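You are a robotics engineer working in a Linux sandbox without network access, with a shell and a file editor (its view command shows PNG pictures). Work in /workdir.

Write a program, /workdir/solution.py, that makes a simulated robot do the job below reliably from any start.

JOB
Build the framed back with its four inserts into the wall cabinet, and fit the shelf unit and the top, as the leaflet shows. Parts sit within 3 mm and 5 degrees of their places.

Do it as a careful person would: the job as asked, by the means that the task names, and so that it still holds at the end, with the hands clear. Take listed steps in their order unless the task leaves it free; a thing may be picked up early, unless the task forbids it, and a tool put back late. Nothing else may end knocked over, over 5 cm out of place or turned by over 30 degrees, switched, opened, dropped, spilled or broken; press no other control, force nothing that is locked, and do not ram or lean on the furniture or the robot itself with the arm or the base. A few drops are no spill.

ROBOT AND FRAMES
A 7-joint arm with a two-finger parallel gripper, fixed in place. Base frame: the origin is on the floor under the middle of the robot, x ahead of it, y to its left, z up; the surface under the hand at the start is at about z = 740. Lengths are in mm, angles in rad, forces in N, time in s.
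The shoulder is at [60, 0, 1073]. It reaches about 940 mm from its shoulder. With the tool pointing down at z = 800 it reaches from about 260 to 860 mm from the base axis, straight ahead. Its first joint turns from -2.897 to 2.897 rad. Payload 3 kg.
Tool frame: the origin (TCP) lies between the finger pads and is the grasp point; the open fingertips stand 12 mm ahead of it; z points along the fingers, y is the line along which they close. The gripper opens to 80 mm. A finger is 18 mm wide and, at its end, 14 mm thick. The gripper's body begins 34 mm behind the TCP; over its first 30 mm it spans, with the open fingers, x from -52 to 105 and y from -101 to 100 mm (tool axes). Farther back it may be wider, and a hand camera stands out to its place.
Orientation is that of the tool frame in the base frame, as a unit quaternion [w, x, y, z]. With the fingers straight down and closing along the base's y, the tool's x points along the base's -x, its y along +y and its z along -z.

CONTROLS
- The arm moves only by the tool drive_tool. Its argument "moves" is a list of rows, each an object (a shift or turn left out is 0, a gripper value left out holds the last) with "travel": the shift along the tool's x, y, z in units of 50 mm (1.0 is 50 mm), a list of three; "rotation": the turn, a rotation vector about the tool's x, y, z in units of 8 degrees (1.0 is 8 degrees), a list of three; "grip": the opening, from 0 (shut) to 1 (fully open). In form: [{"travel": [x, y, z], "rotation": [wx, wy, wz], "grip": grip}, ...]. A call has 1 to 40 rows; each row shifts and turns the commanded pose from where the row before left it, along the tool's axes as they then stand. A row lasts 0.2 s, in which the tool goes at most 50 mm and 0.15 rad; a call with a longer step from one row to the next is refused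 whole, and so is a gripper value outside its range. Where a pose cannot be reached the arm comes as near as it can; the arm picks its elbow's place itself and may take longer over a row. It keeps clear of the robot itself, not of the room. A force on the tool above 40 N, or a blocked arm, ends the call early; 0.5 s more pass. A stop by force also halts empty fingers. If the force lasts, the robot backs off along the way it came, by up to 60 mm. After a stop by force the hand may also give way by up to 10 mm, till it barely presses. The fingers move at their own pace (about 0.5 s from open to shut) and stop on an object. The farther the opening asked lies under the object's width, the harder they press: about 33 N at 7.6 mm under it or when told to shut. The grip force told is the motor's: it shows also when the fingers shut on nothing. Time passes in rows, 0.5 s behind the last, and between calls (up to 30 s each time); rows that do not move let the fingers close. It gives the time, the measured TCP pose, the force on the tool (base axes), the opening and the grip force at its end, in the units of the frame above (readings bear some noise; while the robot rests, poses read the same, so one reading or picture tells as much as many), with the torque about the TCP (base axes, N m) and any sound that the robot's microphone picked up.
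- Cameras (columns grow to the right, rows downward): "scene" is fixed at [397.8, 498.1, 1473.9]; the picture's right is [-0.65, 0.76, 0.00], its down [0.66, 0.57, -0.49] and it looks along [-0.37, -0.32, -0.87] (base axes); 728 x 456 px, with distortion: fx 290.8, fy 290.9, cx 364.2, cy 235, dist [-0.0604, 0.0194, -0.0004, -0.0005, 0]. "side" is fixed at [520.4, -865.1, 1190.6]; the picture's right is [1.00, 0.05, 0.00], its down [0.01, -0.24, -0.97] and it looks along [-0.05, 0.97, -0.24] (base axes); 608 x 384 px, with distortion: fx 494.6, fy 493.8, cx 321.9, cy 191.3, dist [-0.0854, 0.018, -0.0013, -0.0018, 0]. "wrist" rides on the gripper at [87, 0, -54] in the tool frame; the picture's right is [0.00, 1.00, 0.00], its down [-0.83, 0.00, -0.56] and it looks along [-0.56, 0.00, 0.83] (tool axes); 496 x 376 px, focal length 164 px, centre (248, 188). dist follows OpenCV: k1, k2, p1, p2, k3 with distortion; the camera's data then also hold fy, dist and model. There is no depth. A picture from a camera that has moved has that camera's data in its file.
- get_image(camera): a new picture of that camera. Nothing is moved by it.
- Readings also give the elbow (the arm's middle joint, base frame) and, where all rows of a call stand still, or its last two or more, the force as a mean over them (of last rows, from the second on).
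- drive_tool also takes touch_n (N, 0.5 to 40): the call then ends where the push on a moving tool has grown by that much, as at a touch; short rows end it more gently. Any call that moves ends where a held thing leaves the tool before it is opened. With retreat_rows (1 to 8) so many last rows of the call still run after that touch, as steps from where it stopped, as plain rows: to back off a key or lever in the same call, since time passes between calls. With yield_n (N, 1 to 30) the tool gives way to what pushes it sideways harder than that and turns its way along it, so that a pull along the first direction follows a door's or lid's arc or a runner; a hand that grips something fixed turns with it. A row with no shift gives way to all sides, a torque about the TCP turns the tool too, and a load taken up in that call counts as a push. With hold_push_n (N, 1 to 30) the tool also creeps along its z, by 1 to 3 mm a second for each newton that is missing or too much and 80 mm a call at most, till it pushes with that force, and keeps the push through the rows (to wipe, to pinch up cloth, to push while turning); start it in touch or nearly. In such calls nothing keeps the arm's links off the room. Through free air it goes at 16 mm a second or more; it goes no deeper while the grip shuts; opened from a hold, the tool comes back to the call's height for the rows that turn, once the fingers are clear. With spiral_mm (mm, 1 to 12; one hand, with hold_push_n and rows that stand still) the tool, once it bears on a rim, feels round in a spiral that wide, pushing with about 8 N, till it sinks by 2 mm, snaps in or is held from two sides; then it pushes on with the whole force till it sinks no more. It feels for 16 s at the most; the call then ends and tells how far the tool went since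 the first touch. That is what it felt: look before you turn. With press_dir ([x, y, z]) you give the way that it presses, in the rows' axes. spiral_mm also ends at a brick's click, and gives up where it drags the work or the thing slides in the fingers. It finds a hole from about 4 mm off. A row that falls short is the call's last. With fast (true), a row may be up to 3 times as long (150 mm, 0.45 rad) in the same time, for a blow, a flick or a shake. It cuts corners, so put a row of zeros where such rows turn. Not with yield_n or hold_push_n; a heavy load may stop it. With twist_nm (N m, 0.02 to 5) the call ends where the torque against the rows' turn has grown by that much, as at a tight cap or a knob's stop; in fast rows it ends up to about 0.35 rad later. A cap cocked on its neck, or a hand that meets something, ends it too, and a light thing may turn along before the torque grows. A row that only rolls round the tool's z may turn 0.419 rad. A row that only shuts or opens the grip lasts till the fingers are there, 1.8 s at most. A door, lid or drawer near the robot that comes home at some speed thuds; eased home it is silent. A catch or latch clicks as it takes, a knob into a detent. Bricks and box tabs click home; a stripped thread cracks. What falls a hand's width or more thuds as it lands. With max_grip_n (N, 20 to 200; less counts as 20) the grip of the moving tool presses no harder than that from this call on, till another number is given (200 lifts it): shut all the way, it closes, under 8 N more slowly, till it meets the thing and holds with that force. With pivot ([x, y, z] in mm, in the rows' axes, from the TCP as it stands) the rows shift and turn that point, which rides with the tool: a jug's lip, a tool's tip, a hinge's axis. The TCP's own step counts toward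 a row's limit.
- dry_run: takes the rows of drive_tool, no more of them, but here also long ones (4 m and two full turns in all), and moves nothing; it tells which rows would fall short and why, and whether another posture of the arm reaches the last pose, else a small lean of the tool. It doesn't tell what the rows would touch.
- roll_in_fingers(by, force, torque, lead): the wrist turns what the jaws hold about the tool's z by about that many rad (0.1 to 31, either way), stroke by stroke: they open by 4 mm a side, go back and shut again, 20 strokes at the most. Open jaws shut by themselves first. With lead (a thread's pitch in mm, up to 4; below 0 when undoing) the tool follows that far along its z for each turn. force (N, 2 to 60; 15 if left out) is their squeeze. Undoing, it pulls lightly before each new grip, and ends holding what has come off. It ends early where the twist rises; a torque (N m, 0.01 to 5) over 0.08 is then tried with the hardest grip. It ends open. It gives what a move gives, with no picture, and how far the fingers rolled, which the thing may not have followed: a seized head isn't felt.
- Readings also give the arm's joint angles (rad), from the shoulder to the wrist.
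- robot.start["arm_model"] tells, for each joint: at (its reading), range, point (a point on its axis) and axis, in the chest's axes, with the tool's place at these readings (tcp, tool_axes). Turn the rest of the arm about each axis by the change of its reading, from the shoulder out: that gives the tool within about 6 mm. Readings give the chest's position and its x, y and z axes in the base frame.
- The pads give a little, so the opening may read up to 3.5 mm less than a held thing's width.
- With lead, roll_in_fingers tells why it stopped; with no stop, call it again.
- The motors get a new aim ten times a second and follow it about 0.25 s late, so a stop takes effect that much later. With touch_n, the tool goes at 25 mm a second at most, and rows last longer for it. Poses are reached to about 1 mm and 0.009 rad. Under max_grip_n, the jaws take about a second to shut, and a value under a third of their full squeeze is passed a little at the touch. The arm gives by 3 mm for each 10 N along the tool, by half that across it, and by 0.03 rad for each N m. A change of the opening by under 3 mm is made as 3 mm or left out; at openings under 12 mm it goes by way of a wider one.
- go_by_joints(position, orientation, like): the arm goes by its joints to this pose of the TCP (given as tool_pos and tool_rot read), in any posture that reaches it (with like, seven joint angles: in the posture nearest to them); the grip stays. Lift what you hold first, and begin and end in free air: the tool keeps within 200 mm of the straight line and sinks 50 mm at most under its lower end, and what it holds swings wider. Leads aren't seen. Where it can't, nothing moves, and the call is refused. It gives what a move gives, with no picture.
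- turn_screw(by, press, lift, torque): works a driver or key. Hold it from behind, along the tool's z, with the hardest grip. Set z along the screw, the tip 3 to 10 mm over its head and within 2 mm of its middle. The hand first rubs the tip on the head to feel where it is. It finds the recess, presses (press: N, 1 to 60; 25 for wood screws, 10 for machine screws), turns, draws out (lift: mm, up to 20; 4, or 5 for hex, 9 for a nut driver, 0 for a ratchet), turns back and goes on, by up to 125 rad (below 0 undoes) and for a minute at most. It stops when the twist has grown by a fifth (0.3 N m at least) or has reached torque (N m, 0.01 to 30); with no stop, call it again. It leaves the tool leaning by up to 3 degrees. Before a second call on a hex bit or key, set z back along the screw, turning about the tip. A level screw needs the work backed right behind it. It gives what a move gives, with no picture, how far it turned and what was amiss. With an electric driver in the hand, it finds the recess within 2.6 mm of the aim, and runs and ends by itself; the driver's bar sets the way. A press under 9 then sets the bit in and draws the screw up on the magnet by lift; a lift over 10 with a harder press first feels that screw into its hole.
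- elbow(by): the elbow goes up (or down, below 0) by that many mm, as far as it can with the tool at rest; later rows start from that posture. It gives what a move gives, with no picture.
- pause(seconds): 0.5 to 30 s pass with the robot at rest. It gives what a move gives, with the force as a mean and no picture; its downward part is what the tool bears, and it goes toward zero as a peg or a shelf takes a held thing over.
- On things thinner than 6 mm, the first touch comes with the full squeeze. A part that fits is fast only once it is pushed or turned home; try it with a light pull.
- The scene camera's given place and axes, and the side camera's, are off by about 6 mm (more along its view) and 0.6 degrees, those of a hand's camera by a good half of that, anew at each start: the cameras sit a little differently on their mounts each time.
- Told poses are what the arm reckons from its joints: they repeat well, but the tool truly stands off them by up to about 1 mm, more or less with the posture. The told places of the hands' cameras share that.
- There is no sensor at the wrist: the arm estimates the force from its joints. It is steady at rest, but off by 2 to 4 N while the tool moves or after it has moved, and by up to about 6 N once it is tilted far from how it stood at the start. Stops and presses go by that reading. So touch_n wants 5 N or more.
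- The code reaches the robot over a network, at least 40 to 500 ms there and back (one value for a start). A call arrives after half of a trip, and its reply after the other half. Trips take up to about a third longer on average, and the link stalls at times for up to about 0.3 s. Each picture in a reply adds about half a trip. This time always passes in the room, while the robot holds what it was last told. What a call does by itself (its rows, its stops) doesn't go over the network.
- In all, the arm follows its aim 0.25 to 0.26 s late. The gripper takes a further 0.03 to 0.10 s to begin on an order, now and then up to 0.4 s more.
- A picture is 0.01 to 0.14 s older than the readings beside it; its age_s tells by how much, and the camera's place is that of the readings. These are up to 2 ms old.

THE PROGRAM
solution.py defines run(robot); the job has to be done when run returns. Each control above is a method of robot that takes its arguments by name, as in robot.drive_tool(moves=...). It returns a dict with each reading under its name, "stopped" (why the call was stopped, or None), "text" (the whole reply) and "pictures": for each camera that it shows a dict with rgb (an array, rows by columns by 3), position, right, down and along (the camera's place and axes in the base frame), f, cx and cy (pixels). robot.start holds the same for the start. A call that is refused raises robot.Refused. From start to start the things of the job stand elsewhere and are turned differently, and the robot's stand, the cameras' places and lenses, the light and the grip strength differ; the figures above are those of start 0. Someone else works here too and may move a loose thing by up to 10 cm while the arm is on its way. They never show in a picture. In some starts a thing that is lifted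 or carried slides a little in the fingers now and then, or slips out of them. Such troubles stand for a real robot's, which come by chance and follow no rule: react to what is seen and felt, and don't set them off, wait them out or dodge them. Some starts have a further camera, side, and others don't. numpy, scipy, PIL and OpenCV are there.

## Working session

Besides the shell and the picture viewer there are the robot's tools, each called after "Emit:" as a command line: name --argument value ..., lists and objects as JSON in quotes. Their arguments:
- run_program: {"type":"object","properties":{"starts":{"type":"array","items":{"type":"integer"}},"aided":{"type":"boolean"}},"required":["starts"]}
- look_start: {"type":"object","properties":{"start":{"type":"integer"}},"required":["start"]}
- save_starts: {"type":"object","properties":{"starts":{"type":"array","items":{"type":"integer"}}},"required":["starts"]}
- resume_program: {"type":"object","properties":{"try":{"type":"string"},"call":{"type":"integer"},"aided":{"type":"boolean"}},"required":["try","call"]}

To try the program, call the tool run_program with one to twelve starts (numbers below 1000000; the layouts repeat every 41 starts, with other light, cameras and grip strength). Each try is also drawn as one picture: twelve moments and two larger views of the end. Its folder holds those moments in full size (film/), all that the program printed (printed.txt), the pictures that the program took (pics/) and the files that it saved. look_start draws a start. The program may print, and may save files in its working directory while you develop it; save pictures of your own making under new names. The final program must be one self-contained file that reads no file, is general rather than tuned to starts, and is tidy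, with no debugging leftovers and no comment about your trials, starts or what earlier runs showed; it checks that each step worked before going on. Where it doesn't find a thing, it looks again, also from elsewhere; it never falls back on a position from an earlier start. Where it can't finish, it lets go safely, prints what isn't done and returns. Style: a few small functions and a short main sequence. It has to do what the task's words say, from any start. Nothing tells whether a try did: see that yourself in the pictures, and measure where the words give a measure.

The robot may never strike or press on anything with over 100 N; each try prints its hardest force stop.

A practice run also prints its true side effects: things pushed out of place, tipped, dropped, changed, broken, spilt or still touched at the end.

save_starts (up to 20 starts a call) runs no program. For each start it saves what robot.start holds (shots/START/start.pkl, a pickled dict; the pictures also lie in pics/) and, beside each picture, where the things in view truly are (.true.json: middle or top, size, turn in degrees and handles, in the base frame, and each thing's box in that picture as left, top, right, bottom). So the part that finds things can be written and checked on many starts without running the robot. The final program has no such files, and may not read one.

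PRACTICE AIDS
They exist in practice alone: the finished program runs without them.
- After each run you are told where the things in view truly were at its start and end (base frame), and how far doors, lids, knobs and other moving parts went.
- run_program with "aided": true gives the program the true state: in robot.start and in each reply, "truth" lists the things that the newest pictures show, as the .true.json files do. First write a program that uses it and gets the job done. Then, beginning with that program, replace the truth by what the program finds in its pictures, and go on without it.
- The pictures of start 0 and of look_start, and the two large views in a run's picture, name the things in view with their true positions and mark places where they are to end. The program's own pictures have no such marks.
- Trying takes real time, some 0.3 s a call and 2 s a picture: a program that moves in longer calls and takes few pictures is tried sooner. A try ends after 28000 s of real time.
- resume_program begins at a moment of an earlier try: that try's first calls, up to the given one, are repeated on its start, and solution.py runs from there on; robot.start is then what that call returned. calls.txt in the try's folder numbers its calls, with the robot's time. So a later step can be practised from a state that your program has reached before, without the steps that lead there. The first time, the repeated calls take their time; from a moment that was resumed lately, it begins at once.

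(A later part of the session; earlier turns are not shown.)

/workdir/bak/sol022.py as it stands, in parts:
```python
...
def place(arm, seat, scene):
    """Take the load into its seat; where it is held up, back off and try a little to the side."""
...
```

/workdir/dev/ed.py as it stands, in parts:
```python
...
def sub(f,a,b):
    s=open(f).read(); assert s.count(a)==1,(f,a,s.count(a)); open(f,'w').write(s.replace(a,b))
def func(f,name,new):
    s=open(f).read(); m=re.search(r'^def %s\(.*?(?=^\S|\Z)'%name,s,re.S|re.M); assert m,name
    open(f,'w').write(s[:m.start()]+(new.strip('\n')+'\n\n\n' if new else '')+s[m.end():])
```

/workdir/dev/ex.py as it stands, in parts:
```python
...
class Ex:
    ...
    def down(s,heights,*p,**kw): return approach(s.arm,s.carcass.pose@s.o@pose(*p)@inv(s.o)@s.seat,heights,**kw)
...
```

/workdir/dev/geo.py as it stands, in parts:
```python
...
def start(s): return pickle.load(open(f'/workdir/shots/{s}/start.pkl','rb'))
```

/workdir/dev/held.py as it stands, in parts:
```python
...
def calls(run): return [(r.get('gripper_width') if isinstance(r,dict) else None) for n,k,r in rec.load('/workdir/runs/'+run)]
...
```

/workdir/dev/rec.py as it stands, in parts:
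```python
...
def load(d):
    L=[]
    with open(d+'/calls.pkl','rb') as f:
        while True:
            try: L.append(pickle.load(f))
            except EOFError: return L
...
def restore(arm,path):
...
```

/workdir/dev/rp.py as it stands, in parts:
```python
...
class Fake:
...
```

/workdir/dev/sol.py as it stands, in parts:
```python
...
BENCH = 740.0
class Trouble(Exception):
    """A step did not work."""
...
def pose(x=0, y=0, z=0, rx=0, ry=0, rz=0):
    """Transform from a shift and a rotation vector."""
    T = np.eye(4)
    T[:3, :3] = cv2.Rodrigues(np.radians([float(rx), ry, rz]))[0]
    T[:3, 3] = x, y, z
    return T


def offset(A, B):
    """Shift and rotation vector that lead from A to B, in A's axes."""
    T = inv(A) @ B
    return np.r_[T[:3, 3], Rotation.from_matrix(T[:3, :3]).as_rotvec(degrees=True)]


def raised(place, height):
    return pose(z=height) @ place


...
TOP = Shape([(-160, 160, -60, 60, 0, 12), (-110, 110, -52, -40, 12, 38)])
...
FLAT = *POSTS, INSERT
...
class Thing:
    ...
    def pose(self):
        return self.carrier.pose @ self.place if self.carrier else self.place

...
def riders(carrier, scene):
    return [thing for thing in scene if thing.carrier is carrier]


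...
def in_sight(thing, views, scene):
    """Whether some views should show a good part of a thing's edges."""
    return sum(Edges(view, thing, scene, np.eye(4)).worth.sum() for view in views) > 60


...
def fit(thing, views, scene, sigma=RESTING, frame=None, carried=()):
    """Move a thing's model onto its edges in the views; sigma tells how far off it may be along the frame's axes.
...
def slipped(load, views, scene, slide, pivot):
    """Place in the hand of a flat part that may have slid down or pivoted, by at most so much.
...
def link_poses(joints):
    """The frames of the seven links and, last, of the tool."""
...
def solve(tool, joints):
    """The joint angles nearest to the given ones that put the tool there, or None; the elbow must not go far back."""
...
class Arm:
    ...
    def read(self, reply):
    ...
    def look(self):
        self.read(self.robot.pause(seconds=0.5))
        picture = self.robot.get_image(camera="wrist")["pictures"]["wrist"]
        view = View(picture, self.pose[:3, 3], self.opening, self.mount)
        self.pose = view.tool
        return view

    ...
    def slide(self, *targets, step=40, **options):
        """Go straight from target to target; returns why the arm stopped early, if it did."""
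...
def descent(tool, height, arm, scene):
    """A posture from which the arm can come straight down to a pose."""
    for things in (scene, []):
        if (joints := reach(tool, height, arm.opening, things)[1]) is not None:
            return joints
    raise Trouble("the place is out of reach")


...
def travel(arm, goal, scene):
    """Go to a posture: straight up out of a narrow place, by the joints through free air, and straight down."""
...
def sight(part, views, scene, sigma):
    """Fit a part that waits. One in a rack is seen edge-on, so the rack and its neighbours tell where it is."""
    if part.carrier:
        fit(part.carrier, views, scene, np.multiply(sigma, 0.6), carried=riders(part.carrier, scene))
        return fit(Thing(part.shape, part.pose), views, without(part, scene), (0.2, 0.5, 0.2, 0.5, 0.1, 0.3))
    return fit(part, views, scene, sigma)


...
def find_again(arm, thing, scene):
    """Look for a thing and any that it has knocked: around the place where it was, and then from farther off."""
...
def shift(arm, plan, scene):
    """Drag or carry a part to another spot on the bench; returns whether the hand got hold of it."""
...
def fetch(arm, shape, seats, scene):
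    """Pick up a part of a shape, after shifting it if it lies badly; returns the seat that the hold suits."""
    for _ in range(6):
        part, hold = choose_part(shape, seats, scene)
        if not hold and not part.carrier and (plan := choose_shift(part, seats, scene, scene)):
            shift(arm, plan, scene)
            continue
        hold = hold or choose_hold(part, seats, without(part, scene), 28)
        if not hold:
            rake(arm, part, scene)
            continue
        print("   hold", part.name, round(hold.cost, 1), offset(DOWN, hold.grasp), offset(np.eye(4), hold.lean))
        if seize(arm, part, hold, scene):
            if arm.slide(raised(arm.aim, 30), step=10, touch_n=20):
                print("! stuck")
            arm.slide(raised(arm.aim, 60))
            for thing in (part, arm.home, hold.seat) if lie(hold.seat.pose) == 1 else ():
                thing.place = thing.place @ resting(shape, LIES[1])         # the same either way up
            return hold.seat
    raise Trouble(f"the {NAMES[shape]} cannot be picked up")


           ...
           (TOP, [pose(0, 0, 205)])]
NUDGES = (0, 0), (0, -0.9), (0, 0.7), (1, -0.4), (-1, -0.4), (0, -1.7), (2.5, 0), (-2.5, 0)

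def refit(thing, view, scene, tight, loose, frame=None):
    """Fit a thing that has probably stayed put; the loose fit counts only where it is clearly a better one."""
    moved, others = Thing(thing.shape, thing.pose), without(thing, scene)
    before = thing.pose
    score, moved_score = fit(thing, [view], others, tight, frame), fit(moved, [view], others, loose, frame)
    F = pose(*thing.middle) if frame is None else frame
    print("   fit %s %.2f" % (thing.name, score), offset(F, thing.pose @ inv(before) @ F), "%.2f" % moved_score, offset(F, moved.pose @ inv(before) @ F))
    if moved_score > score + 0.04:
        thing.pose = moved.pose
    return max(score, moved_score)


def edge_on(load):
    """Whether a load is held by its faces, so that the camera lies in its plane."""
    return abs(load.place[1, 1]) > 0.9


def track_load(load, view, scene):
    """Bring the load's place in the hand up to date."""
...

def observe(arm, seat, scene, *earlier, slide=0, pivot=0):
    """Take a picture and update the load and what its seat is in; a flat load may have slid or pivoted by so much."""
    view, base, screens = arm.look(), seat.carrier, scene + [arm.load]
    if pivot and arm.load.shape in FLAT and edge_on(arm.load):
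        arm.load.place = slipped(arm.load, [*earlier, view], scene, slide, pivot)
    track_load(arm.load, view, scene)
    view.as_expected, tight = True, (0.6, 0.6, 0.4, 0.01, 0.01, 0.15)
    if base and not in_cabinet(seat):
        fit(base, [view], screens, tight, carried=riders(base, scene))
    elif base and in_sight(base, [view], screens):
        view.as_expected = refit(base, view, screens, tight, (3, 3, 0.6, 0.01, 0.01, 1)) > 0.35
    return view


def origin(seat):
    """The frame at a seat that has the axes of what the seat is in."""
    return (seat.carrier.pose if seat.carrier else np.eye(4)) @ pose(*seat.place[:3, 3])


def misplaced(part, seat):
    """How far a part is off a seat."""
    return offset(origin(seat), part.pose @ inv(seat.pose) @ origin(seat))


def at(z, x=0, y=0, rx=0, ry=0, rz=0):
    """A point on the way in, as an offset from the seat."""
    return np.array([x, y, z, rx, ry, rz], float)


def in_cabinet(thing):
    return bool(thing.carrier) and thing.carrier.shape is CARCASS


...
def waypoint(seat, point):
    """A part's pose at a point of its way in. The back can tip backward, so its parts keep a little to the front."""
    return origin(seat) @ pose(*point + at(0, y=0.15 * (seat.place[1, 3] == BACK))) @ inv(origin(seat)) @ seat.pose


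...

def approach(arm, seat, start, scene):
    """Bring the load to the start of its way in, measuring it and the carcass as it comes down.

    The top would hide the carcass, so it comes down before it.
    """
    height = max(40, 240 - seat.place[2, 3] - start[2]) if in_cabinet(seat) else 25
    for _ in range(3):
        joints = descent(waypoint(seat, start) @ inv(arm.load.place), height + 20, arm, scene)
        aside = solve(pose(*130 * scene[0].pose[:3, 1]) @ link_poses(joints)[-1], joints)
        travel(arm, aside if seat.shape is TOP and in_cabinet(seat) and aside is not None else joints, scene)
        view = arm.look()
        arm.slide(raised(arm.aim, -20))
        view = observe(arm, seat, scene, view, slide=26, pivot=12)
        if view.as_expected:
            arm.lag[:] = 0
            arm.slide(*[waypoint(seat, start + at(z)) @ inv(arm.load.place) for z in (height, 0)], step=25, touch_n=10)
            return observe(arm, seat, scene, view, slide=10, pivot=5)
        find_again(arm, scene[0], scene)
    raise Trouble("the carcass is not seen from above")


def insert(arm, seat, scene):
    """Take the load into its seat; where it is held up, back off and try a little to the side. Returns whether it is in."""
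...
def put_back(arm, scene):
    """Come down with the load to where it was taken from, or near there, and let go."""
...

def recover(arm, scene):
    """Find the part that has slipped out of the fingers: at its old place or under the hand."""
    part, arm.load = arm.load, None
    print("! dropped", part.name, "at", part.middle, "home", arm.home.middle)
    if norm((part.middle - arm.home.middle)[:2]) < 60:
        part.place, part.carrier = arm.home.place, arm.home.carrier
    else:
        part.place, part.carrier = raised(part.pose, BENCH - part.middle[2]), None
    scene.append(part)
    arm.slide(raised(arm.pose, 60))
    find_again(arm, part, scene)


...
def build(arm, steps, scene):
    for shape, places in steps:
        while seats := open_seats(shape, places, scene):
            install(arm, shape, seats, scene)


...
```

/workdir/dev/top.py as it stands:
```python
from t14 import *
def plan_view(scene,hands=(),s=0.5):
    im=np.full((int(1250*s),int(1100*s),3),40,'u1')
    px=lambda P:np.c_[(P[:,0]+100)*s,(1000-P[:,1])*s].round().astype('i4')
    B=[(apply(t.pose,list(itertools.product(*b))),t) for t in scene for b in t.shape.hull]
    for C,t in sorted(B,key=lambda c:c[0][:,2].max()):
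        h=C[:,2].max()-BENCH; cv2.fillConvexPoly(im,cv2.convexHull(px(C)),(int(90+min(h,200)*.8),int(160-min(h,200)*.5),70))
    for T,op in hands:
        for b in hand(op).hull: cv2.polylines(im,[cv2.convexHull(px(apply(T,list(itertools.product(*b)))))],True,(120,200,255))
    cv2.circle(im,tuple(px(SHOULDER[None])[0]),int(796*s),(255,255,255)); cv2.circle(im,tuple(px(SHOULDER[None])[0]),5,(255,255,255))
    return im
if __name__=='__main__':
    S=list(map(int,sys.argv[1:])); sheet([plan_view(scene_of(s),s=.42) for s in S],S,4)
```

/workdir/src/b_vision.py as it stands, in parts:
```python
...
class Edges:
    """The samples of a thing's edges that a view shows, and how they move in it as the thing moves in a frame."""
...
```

View /workdir/tmp/a.png

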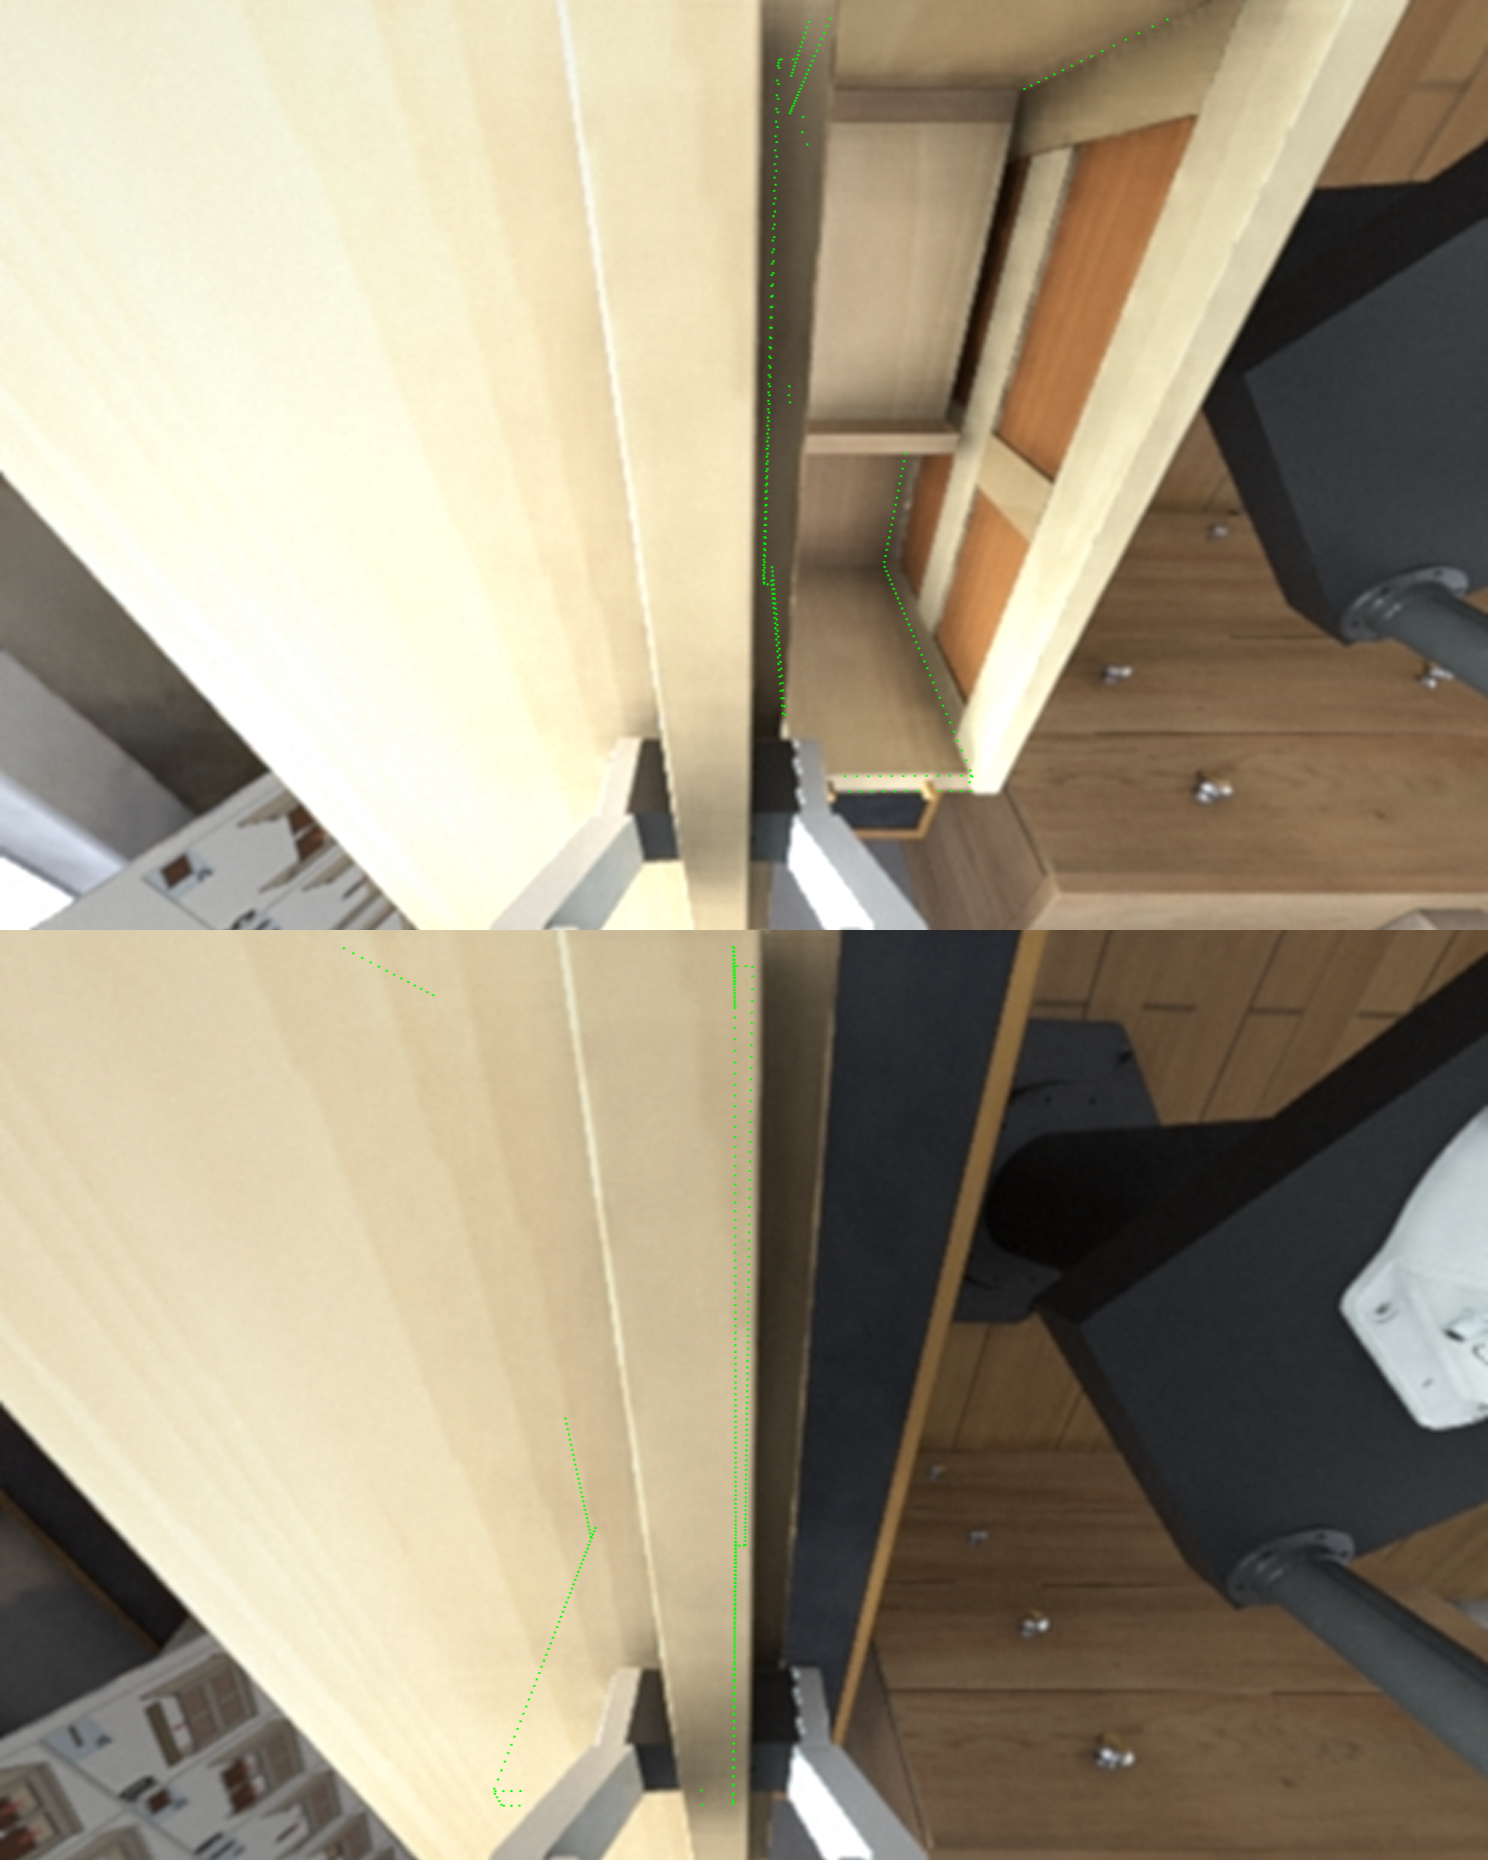

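```bash
cd /workdir/dev; cat > t91.py <<'E'
from rp import *
import multiprocessing as mp
def one(run):
    L=open(f'/workdir/runs/{run}/log.txt').read().split('\n'); i=next((i for i,l in enumerate(L) if l.startswith('STEP 12 ')),None)
    if i is None: return run,[]
    n0=int(L[i-1].split()[-1]); r=Fake(run,n0,10**6); arm=Arm(r); scene=rec.restore(arm,f'/workdir/runs/{run}/state{n0}.pkl')[0]
    out=[]; o0=sol.observe
    def obs(arm,seat,scene,*e,**k):
        view=arm.look(); track_load(arm.load,view,scene); c=scene[0]; screens=scene+[arm.load]; p=c.pose.copy()
        seen=sum(Edges(view,t,screens,np.eye(4)).worth.sum() for t in [c]+riders(c,scene))
        row=[seen]
        for d in ((0,0,0),(6,0,0),(0,6,0),(0,-6,0),(15,10,0),(-30,25,3),(60,-50,10)):
            c.pose=p@pose(d[0],d[1],rz=d[2]); q=c.pose
            s=fit(c,[view],screens,(1.2,1.2,0.6,.01,.01,.3),carried=riders(c,scene)); row.append(round(s,2))
            if d==(0,0,0): row.append(offset(q,c.pose).round(1))
        out.append(row); raise End
    sol.observe=obs
    with contextlib.redirect_stdout(io.StringIO()):
        try: build(arm,FRAME+FILLING,scene)
        except End: pass
    sol.observe=o0
    return run,out
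if __name__=='__main__':
    runs=[os.path.basename(r) for r in sorted(glob.glob('/workdir/runs/033_*'))]
    with mp.Pool(4) as P:
        for r,o in P.imap(one,runs): print(r,*[' '.join(str(x) if isinstance(x,np.ndarray) else '%.2f'%x for x in row) for row in o])
E
python t91.py; nproc
```

```text
033_start205 459.61 0.81 [ 0.6  0.1 -0.5  0.  -0.   0.2] 0.78 0.81 0.78 0.24 0.17 0.13
033_start206 463.44 0.59 [ 0.5 -0.4 -0.1  0.   0.   0.3] 0.59 0.58 0.59 0.07 0.06 0.04
033_start207 463.96 0.65 [ 0.9  0.9  0.5  0.   0.  -0. ] 0.65 0.64 0.63 0.20 0.13 0.11
033_start210 453.46 0.82 [-0.4 -0.4  0.7  0.  -0.   0.1] 0.68 0.81 0.82 0.31 0.13 0.11
033_start211 476.97 0.86 [-0.1 -0.1  0.8  0.   0.   0. ] 0.67 0.81 0.86 0.31 0.15 0.08
033_start213 480.94 0.75 [-0.  -0.2  0.   0.   0.  -0.1] 0.75 0.74 0.76 0.13 0.10 0.10
033_start215 472.02 0.75 [-0.   0.1  0.1  0.   0.   0.1] 0.57 0.74 0.75 0.12 0.09 0.11
033_start217 479.44 0.79 [-0.3  0.3  0.3  0.   0.  -0.1] 0.73 0.78 0.79 0.17 0.13 0.11
033_start220 483.92 0.67 [ 0.8 -1.2 -0.4  0.   0.   0.2] 0.67 0.53 0.67 0.13 0.08 0.08
033_start221 472.62 0.61 [-0.9 -0.1 -0.6  0.   0.  -0.2] 0.61 0.62 0.60 0.21 0.09 0.06
033_start223 488.62 0.81 [-0.1 -0.3  0.2 -0.  -0.  -0. ] 0.63 0.66 0.80 0.32 0.21 0.10
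033_start224 462.78 0.72 [-0.4  0.4 -0.3  0.  -0.   0. ] 0.72 0.71 0.71 0.18 0.13 0.11
2
```

```bash
cd /workdir; cat dev/ed.py dev/build.sh dev/use.sh dev/wrapper.py; grep -n "print(\|before\b" src/*.py | cut -c1-170; diff -rq src bak/src_run033
```

```text
import re
def sub(f,a,b):
    s=open(f).read(); assert s.count(a)==1,(f,a,s.count(a)); open(f,'w').write(s.replace(a,b))
def func(f,name,new):
    s=open(f).read(); m=re.search(r'^def %s\(.*?(?=^\S|\Z)'%name,s,re.S|re.M); assert m,name
    open(f,'w').write(s[:m.start()]+(new.strip('\n')+'\n\n\n' if new else '')+s[m.end():])
#!/bin/sh
cat /workdir/src/[a-z]_*.py > /workdir/dev/sol.py
#!/bin/sh
# use.sh 'RESUME=...' 'STOP=3' ... : writes the dev solution.py
cd /workdir/dev; ./build.sh; cp wrapper.py ../solution.py; for a in "$@"; do echo "$a" >> ../solution.py; done
import sys; sys.path.insert(0,'/workdir/dev')
import rec, sol, numpy as np, os
RESUME=None      # state file
STOP=99          # number of parts after which to end
DROPS=lambda start: {}   # step -> 'low' or 'swing': practice drops
GYM=None         # start -> [(part name, kind)]: drop and recover parts without building
class Stop(Exception): pass
def main(robot):
    install,survey,fetch,state=sol.install,sol.survey,sol.fetch,[]
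    start=int(os.getcwd().split('start')[-1]); drops=DROPS(start); dice=np.random.default_rng(start)
    def logged(arm,shape,seats,scene):
        n=len(sol.riders(scene[0],scene))
        rec.save(robot,arm,scene)
        if n>=(STOP(start) if callable(STOP) else STOP): raise Stop
        print('STEP',n,sol.NAMES[shape]); install(arm,shape,seats,scene)
    def begin(arm,scene):
        state[:]=arm,scene
        if RESUME: scene[:]=rec.restore(arm,RESUME)[0]; arm.aim=arm.pose
        else: survey(arm,scene)
    def clumsy(arm,shape,seats,scene):
        seat=fetch(arm,shape,seats,scene); kind=drops.pop(len(sol.riders(scene[0],scene)),None)
        if GYM:
            if not only: only.append(arm.load)
            elif sol.in_cabinet(seat): sol.put_back(arm,scene); raise Stop
        if kind:
            print('! practice drop',kind)
            if kind=='low': arm.slide(sol.pose(*arm.aim[:3,0]*dice.uniform(-14,14))@sol.raised(arm.aim,dice.uniform(-30,0))@sol.pose(rx=dice.uniform(-2,2)),step=10)
            elif kind=='lay':
                S=[s for s in sol.itertools.islice(sol.spots(arm.home,np.eye(4),scene),400) if min(sol.gap(s,t,60) for t in scene)>45]; dice.shuffle(S)
                for s in S:
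                    tool=sol.raised(s.pose,10)@sol.pose(rx=dice.choice([-14,14]))@sol.inv(arm.load.place); q=sol.reach(tool,100,45,scene,6)[1]
                    if q is not None: sol.travel(arm,q,scene); arm.slide(tool,step=20); break
                load,arm.load=arm.load,None; arm.grip(45); arm.slide(sol.raised(arm.aim,80)); arm.grip(0); arm.load=load; raise sol.Dropped()
            else:
                way=(seat.middle-arm.load.middle)*dice.uniform(0.1,0.45); arm.slide(sol.raised(arm.aim,130),step=30)
                arm.slide(sol.pose(way[0],way[1])@sol.raised(arm.aim,0)@sol.pose(rx=dice.uniform(-6,6)),step=30)
            load,arm.load=arm.load,None; arm.grip(40); arm.grip(0); arm.load=load; raise sol.Dropped()
        return seat
    only=[]; choose=sol.choose_part; build=sol.build
    def chosen(shape,seats,scene):
        if not only: return choose(shape,seats,scene)
        p=only[0]; return p,sol.choose_hold(p,seats,sol.without(p,scene),15)
    def gym(arm,steps,scene):
        for n,(name,kind) in enumerate(GYM(start)):
            shape,places=next(s for s in sol.FRAME+sol.FILLING if sol.NAMES[s[0]].startswith(name)); only.clear(); drops[0]=kind
            rec.save(robot,arm,scene); print('STEP',n,name)
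            try: install(arm,shape,sol.open_seats(shape,places,scene),scene)
            except Stop: print('! OK',name)
            except sol.Trouble as t:
                print('! FAIL',name,t); rec.save(robot,arm,scene)
                if arm.load: sol.release(arm,sol.Thing(arm.load.shape,arm.load.pose),scene)
        raise Stop
    if GYM: sol.choose_part,sol.build=chosen,gym
    sol.install,sol.survey,sol.fetch=logged,begin,clumsy
    try: sol.run(robot); rec.save(robot,*state); print('! end')
    except Stop: print('! stopped')
    finally: sol.install,sol.survey,sol.fetch,sol.choose_part,sol.build=install,survey,fetch,choose,build
def run(robot): rec.wrap(main,robot)
src/b_vision.py:110:        before, peak, after = size[row, k], size[row, k + 1], size[row, k + 2]
src/b_vision.py:111:        error = at[k] + (0.25 * (before - after) / np.minimum(before - 2 * peak + after, -1e-6)).clip(-0.5, 0.5)
src/b_vision.py:187:    print("   slip", slips[best], "%.2f %.2f %+.2f" % (top[best], bottom[best], gain))
src/d_survey.py:66:    print("    crack", np.round(max(depths), 2))
src/d_survey.py:98:                print("   ", thing.name, lie(guess), round(likeness, 2), round(merit, 2), twin.middle.round(), twin.pose[2, :3])
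src/e_planning.py:240:    print("   travel", round(room), route and len(route), route and [round((link_poses(a)[-1] - link_poses(b)[-1])[2, 3]) for a, b in ((route[0], ar
src/f_handling.py:4:    """Bring the load, or else the tool, to a pose, making good what the moves before missed by."""
src/f_handling.py:51:    print("   watch", [(t.name, round(float(s), 2)) for t, s in zip(shown, scores)])
src/f_handling.py:62:    print("! found again", thing.name, offset(thing.pose, found.pose), found.pose[2, :3])
src/f_handling.py:68:        print("! measured", thing.name, offset(thing.pose, found.pose), found.pose[2, :3])
src/f_handling.py:99:    before = part.pose
src/f_handling.py:101:    print("   far fit %.2f" % score, offset(before, part.pose))
src/f_handling.py:104:        before = part.pose
src/f_handling.py:107:        print("   near fit %.2f" % score, offset(before, part.pose))
src/f_handling.py:111:            print("   gripped", arm.opening, missed)
src/f_handling.py:137:    print("   shift", part.name, round(hold.cost, 1), offset(DOWN, hold.grasp), offset(np.eye(4), hold.lean), offset(part.pose, spot.pose), height)
src/f_handling.py:152:    before = part.pose
src/f_handling.py:154:    if norm(offset(before, part.pose)) > 8:
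src/f_handling.py:159:    print("! rake", part.name, start[:3, 3], stroke)
src/f_handling.py:180:        print("   hold", part.name, round(hold.cost, 1), offset(DOWN, hold.grasp), offset(np.eye(4), hold.lean))
src/f_handling.py:183:                print("! stuck")
src/g_placing.py:20:    before = thing.pose
src/g_placing.py:23:    print("   fit %s %.2f" % (thing.name, score), offset(F, thing.pose @ inv(before) @ F), "%.2f" % moved_score, offset(F, moved.pose @ inv(before) @ 
src/g_placing.py:38:        before = load.place
src/g_placing.py:40:        print("   held %.2f" % score, offset(before, load.place))
src/g_placing.py:81:    """A leg past a narrow place at a height, with two halts before it for the arm to settle."""
src/g_placing.py:130:            print("   at", point + nudge, off, "STOP" if stopped else "")
src/g_placing.py:148:        print("   thread %.1f" % landed, misplaced(arm.load, seat), "left %.1f" % height_left(arm.load, seat))
src/g_placing.py:151:        print("   RETRY")
src/g_placing.py:159:    The top would hide the carcass, so it comes down before it.
src/g_placing.py:189:            print("   end", misplaced(arm.load, seat), "left %.1f" % left)
src/g_placing.py:192:            print("   RETRY")
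src/g_placing.py:212:    """Look at the cabinet from before or behind, from up to four places; returns whether a part is seen in its seat."""
src/g_placing.py:226:            print("   seen %.2f" % score, misplaced(twin, part), offset(known, carcass.pose))
src/g_placing.py:251:    print("! dropped", part.name, "at", part.middle, "home", arm.home.middle)
src/g_placing.py:268:                print("! put back")
src/g_placing.py:279:        print("! stood up", part.name, lie(part.pose))
src/h_main.py:35:    print(f"Not done, as {trouble}. Still to fit: {', '.join(left) or 'nothing'}.")
```

```bash
cd /workdir/dev; cat > e1.py <<'E'
from ed import *
g='../src/g_placing.py'; f='../src/f_handling.py'
sub(g,'''    before = thing.pose
    score, moved_score''','''    before = thing.pose  # dev
    score, moved_score''')
sub(g,'''    F = pose(*thing.middle) if frame is None else frame
''','''    F = pose(*thing.middle) if frame is None else frame  # dev
''')
sub(g,'''        before = load.place
        score = fit(load, [view], scene, (0.01, 0.5, 0.01, 0.3, 0.01, 0.3), pads)
        print("   held %.2f" % score, offset(before, load.place))''','''        before = load.place  # dev
        fit(load, [view], scene, (0.01, 0.5, 0.01, 0.3, 0.01, 0.3), pads)
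        print("   held", offset(before, load.place))''')
sub(f,'''    before = part.pose
    score, lost''','''    before = part.pose  # dev
    score, lost''')
sub(f,'''        before = part.pose
        sight(''','''        before = part.pose  # dev
        sight(''')
sub(f,'''            if arm.slide(raised(arm.aim, 30), step=10, touch_n=20):
                print("! stuck")
''','''            arm.slide(raised(arm.aim, 30), step=10, touch_n=20)
''')
sub(g,'''NUDGES = (0, 0)''','''STAYED, PUSHED = (0.6, 0.6, 0.4, 0.01, 0.01, 0.15), (3, 3, 0.6, 0.01, 0.01, 1)      # how far off the carcass may be
NUDGES = (0, 0)''')
func(g,'observe','''
def observe(arm, seat, scene, *earlier, slide=0, pivot=0):
    """Take a picture and update the load and what its seat is in; a flat load may have slid or pivoted by so much."""
    view, base, screens = arm.look(), seat.carrier, scene + [arm.load]
    if pivot and arm.load.shape in FLAT and edge_on(arm.load):
        arm.load.place = slipped(arm.load, [*earlier, view], scene, slide, pivot)
    track_load(arm.load, view, scene)
    view.as_expected = True
    if base and not in_cabinet(seat):
        fit(base, [view], screens, STAYED, carried=riders(base, scene))
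    elif base and seat.shape is not TOP and in_sight(base, [view], screens):
        view.as_expected = refit(base, view, screens, STAYED, PUSHED) > 0.35
    return view


def glimpsed(carcass, view, scene):
    """Whether a view past the held top shows the carcass by the parts in it. It is too poor to tell a slight shift."""
    known = carcass.pose
    there = fit(carcass, [view], scene, (1.2, 1.2, 0.6, 0.01, 0.01, 0.3), carried=riders(carcass, scene)) > 0.42
    print("   glimpse", there, offset(known, carcass.pose))
    if not there or norm(offset(known, carcass.pose)[:2]) < 2.5:
        carcass.pose = known
    return there
''')
func(g,'approach','''
def approach(arm, seat, start, scene):
    """Bring the load to the start of its way in, measuring it and the carcass as it comes down.

    The top would hide the carcass, so it comes down before it.
    """
    height = max(40, 240 - seat.place[2, 3] - start[2]) if in_cabinet(seat) else 25
    for _ in range(3):
        joints = descent(waypoint(seat, start) @ inv(arm.load.place), height + 20, arm, scene)
        aside = solve(pose(*130 * scene[0].pose[:3, 1]) @ link_poses(joints)[-1], joints)
        peeking = seat.shape is TOP and in_cabinet(seat) and aside is not None
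        travel(arm, aside if peeking else joints, scene)
        view = arm.look()
        arm.slide(raised(arm.aim, -20))
        view = observe(arm, seat, scene, view, slide=26, pivot=12)
        if glimpsed(scene[0], view, scene + [arm.load]) if peeking else view.as_expected:
            arm.lag[:] = 0
            arm.slide(*[waypoint(seat, start + at(z)) @ inv(arm.load.place) for z in (height, 0)], step=25, touch_n=10)
            return observe(arm, seat, scene, view, slide=10, pivot=5)
        find_again(arm, scene[0], scene)
    raise Trouble("the carcass is not seen from above")
''')
sub(g,'''                print("! put back")
                put_back(arm, scene)
                continue
''','''                print("! put back")
                tool = arm.aim
                put_back(arm, scene)
                if in_cabinet(seat):
                    remeasure(arm, tool, scene)
                continue
''')
sub(g,'''def recover(arm, scene):''','''def remeasure(arm, tool, scene):
    """Measure the carcass with an empty hand, from above a pose of the tool."""
    travel(arm, descent(tool, BENCH + 290 - tool[2, 3], arm, scene), scene)
    refit(scene[0], arm.look(), scene, STAYED, PUSHED)


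def recover(arm, scene):''')
E
python e1.py; cat > final.sh <<'E'
#!/bin/sh
# writes the self-contained solution.py
cd /workdir/dev; ./build.sh
grep -v -E '^ *print\("(   |! )|  # dev$' sol.py | cat -s > /tmp/s.py
python - <<'P'
import re
s=open('/workdir/dev/sol.py').read()
s=''.join(l for l in s.splitlines(True) if not re.match(r' *print\("(   |! )',l) and not l.rstrip().endswith('# dev'))
s=re.sub(r'\n{4,}','\n\n\n',s).rstrip()+'\n'
open('/workdir/solution.py','w').write(s)
P
python -m py_compile /workdir/solution.py; python -m pyflakes /workdir/solution.py 2>/dev/null; grep -c "" /workdir/solution.py; grep -n "print(" /workdir/solution.py
E
sed -i '/^grep -v/d' final.sh; chmod +x final.sh; ./final.sh; awk 'length>130' ../solution.py | wc -l; awk 'length>120' ../solution.py | wc -l; python t14.py 2>&1 | tail -3; cat t14.py
```

```text
1575
1564:    print(f"Not done, as {trouble}. Still to fit: {', '.join(left) or 'nothing'}.")
3
44
from dv import *
import io,contextlib
SH={v:k for k,v in NAMES.items()}
def scene_of(st):
    sc=[Thing(SH[n],T) for n,T in pickle.load(open(f'/workdir/tmp/scene{st}.pkl','rb'))]
    for t in sc:
        if t.shape in FLAT:
            T=t.pose; t.carrier=[r for r in sc if r.shape is (INSERT_RACK if t.shape is INSERT else POST_RACK)][0]; t.pose=T
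    return sc+[Thing(FURNITURE,first(POST_RACK,sc).pose)]
def fake_shift(arm,plan,scene):
    global out
    part,*plan=plan
    out+=' [%s%s%d,%d,%d%s]'%(part.name[0]+part.name[-1],'D' if plan[2]<1 else 'C',*offset(part.pose,plan[1].pose)[[0,1,5]].round(),'r' if abs(plan[0].lean[1,2])>.01 else 'P' if not plan[0].width else ''); part.pose=plan[1].pose; return True
sol.shift=fake_shift
if __name__=='__main__':
  for st in map(int,sys.argv[1:]):
    if not os.path.exists(f'/workdir/tmp/scene{st}.pkl'): continue
    scene=scene_of(st); out=f'{st:2d}:'; t0=time.time()
    for sh,seats in FRAME+FILLING:
      for _ in seats:
        fr=open_seats(sh,seats,scene)
        if len(riders(scene[0],scene))==3: make_room(None,FILLING,scene); out+=' |'
        part,h=choose_part(sh,fr,scene); o=without(part,scene); seat=fr[0]
        if not h and not part.carrier and (p:=choose_shift(part,fr,scene,scene)): fake_shift(None,p,scene); part,h=choose_part(sh,fr,scene)
        h=h or choose_hold(part,fr,o,28)
        if h: seat=h.seat; out+=' %2.0f%s'%(h.cost,'r' if abs(h.lean[1,2])>.01 else 'y' if h.lean[1,3] else '')
        else: out+=' ---'
        part.carrier,part.place=scene[0],seat.place
    print(out,'%.0fs'%(time.time()-t0),flush=True)
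```

Emit:
run_program --starts '[250,253]'

```text
start 250: the program ran to its end; ended at 1358 s after 786 calls; force stops 0; side effects: none; picture: runs/034_start250/film.png
truly, at the start (base frame, mm): 
truly, at the end (base frame, mm): 
Not done, as the middle rail cannot be picked up. Still to fit: middle rail, shelf unit, muntin, insert, insert, top rail, top.

start 253: the program ran to its end; ended at 1084 s after 612 calls; force stops 0; side effects: none; picture: runs/034_start253/film.png
truly, at the start (base frame, mm): 
truly, at the end (base frame, mm): wall cabinet carcass middle [469.0, 407.0, 847.0], turned -44.0 degrees; long rail middle [437.0, 374.0, 762.0], turned -44.0 degrees; long rail middle [437.0, 374.0, 936.0], turned 136.0 degrees; tenoned rail middle [437.0, 375.0, 849.0], turned 136.0 degrees; long stile middle [532.0, 282.0, 849.0], turned -46.0 degrees; short muntin middle [437.0, 374.0, 892.0], turned -45.0 degrees; long stile middle [342.0, 466.0, 849.0], turned 136.0 degrees; short muntin middle [437.0, 374.0, 806.0], turned -44.0 degrees; cherry insert middle [390.0, 420.0, 891.0], turned 136.0 degrees; cherry insert middle [483.0, 329.0, 891.0], turned 136.0 degrees; cherry insert middle [390.0, 420.0, 805.0], turned -44.0 degrees; cherry insert middle [484.0, 328.0, 805.0], turned -44.0 degrees; shelf unit middle [522.0, 364.0, 798.0], turned -44.0 degrees; cabinet top board middle [469.0, 408.0, 964.0], turned -44.0 degrees
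```

View /workdir/runs/034_start250/film.png

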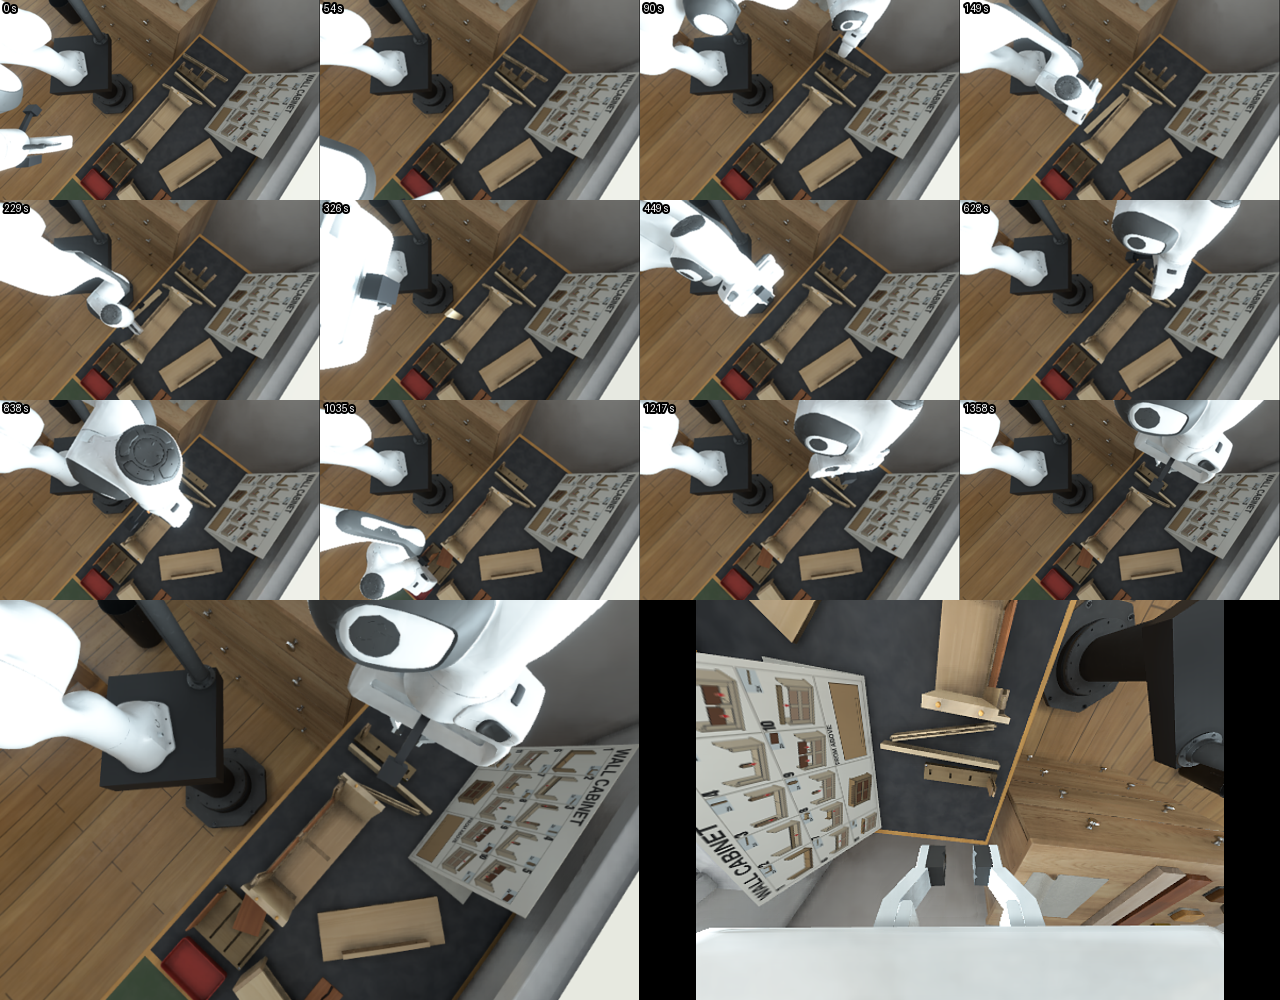

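```bash
cd /workdir; ls runs/034_start250 runs/034_start250/pics | head -30; ls runs/034_start250/pics | wc -l; head -5 runs/034_start250/calls.txt | cut -c1-250; wc -l runs/034_start250/calls.txt
```

```text
runs/034_start250:
calls.txt
film
film.png
pics
printed.txt
solution.py

runs/034_start250/pics:
000_scene.json
000_scene.png
000_side.json
000_side.png
000_wrist.json
000_wrist.png
004_wrist.json
004_wrist.png
008_wrist.json
008_wrist.png
011_wrist.json
011_wrist.png
015_wrist.json
015_wrist.png
019_wrist.json
019_wrist.png
022_wrist.json
022_wrist.png
026_wrist.json
026_wrist.png
029_wrist.json
346
1 1.0 s drive_tool
2 2.8 s go_by_joints
3 3.9 s pause
4 3.9 s get_image
5 5.9 s go_by_joints
784 runs/034_start250/calls.txt
```

```bash
cd /workdir; cat runs/034_start250/pics/029_wrist.json | head -30; cat dev/sheet.py; cat dev/top.py; cd dev; python t14.py 4
```

```text
{"position": [192.1, 690.6, 1217.0], "right": [0.9226, -0.2941, 0.25], "down": [-0.351, -0.9087, 0.2263], "along": [0.1606, -0.2965, -0.9414], "f": 164.0, "cx": 248.0, "cy": 188.0, "age_s": 0.028}import sys,pickle,numpy as np
from PIL import Image,ImageDraw
def sheet(ims,labels=None,cols=3,out='/workdir/tmp/a.png',scale=1):
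    ims=[Image.fromarray(i) if isinstance(i,np.ndarray) else i for i in ims]
    if scale!=1: ims=[i.resize((int(i.width*scale),int(i.height*scale)),Image.BICUBIC) for i in ims]
    W=max(i.width for i in ims);H=max(i.height for i in ims)
    o=Image.new('RGB',(W*min(cols,len(ims)),H*((len(ims)+cols-1)//cols)))
    for k,i in enumerate(ims):
        o.paste(i,(k%cols*W,k//cols*H))
        if labels: ImageDraw.Draw(o).text((k%cols*W+3,k//cols*H+3),str(labels[k]),fill=(255,255,0),font_size=16)
    o.save(out)
def V(run,i,st='*'):
    import glob
    return pickle.load(open(glob.glob(f'/workdir/runs/{run:03d}_start{st}/v{i:03d}.pkl')[0],'rb'))
if __name__=='__main__':
    run=int(sys.argv[1]); ids=[int(x) for x in sys.argv[4:]]
    sheet([V(run,i)['rgb'][:310] for i in ids],ids,int(sys.argv[2]),scale=float(sys.argv[3]))
from t14 import *
def plan_view(scene,hands=(),s=0.5):
    im=np.full((int(1250*s),int(1100*s),3),40,'u1')
    px=lambda P:np.c_[(P[:,0]+100)*s,(1000-P[:,1])*s].round().astype('i4')
    B=[(apply(t.pose,list(itertools.product(*b))),t) for t in scene for b in t.shape.hull]
    for C,t in sorted(B,key=lambda c:c[0][:,2].max()):
        h=C[:,2].max()-BENCH; cv2.fillConvexPoly(im,cv2.convexHull(px(C)),(int(90+min(h,200)*.8),int(160-min(h,200)*.5),70))
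    for T,op in hands:
        for b in hand(op).hull: cv2.polylines(im,[cv2.convexHull(px(apply(T,list(itertools.product(*b)))))],True,(120,200,255))
    cv2.circle(im,tuple(px(SHOULDER[None])[0]),int(796*s),(255,255,255)); cv2.circle(im,tuple(px(SHOULDER[None])[0]),5,(255,255,255))
    return im
if __name__=='__main__':
    S=list(map(int,sys.argv[1:])); sheet([plan_view(scene_of(s),s=.42) for s in S],S,4)Traceback (most recent call last):
  File "/workdir/dev/t14.py", line 22, in <module>
    if len(riders(scene[0],scene))==3: make_room(None,FILLING,scene); out+=' |'
                                       ~~~~~~~~~^^^^^^^^^^^^^^^^^^^^
  File "/workdir/dev/sol.py", line 1574, in make_room
    if not plan or shift(arm, plan, scene):
                   ~~~~~^^^^^^^^^^^^^^^^^^
  File "/workdir/dev/t14.py", line 13, in fake_shift
    out+=' [%s%s%d,%d,%d%s]'%(part.name[0]+part.name[-1],'D' if plan[2]<1 else 'C',*offset(part.pose,plan[1].pose)[[0,1,5]].round(),'r' if abs(plan[0].lean[1,2])>.01 else 'P' if not plan[0].width else ''); part.pose=plan[1].pose; return True
                                                                ^^^^^^^^^
TypeError: '<' not supported between instances of 'NoneType' and 'int'
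```

```bash
cd /workdir; python - <<'E'
import glob,cv2,numpy as np,re
T={int(l.split()[0]):float(l.split()[1]) for l in open('runs/034_start250/calls.txt')}
fs=sorted(glob.glob('runs/034_start250/pics/*_wrist.png'))
fs=[f for f in fs if T.get(int(f.split('/')[-1][:3]),0)>1100]
print(len(fs))
ims=[]
for f in fs[:30]:
    n=int(f.split('/')[-1][:3]); im=cv2.resize(cv2.imread(f)[:300],None,fx=.62,fy=.62,interpolation=cv2.INTER_AREA); cv2.putText(im,f'{n} {T[n]:.0f}',(4,16),0,.5,(0,255,0),2); ims.append(im)
while len(ims)%5: ims.append(ims[0]*0)
cv2.imwrite('tmp/a.png',np.vstack([np.hstack(ims[i:i+5]) for i in range(0,len(ims),5)]))
E
```

```text
32
```

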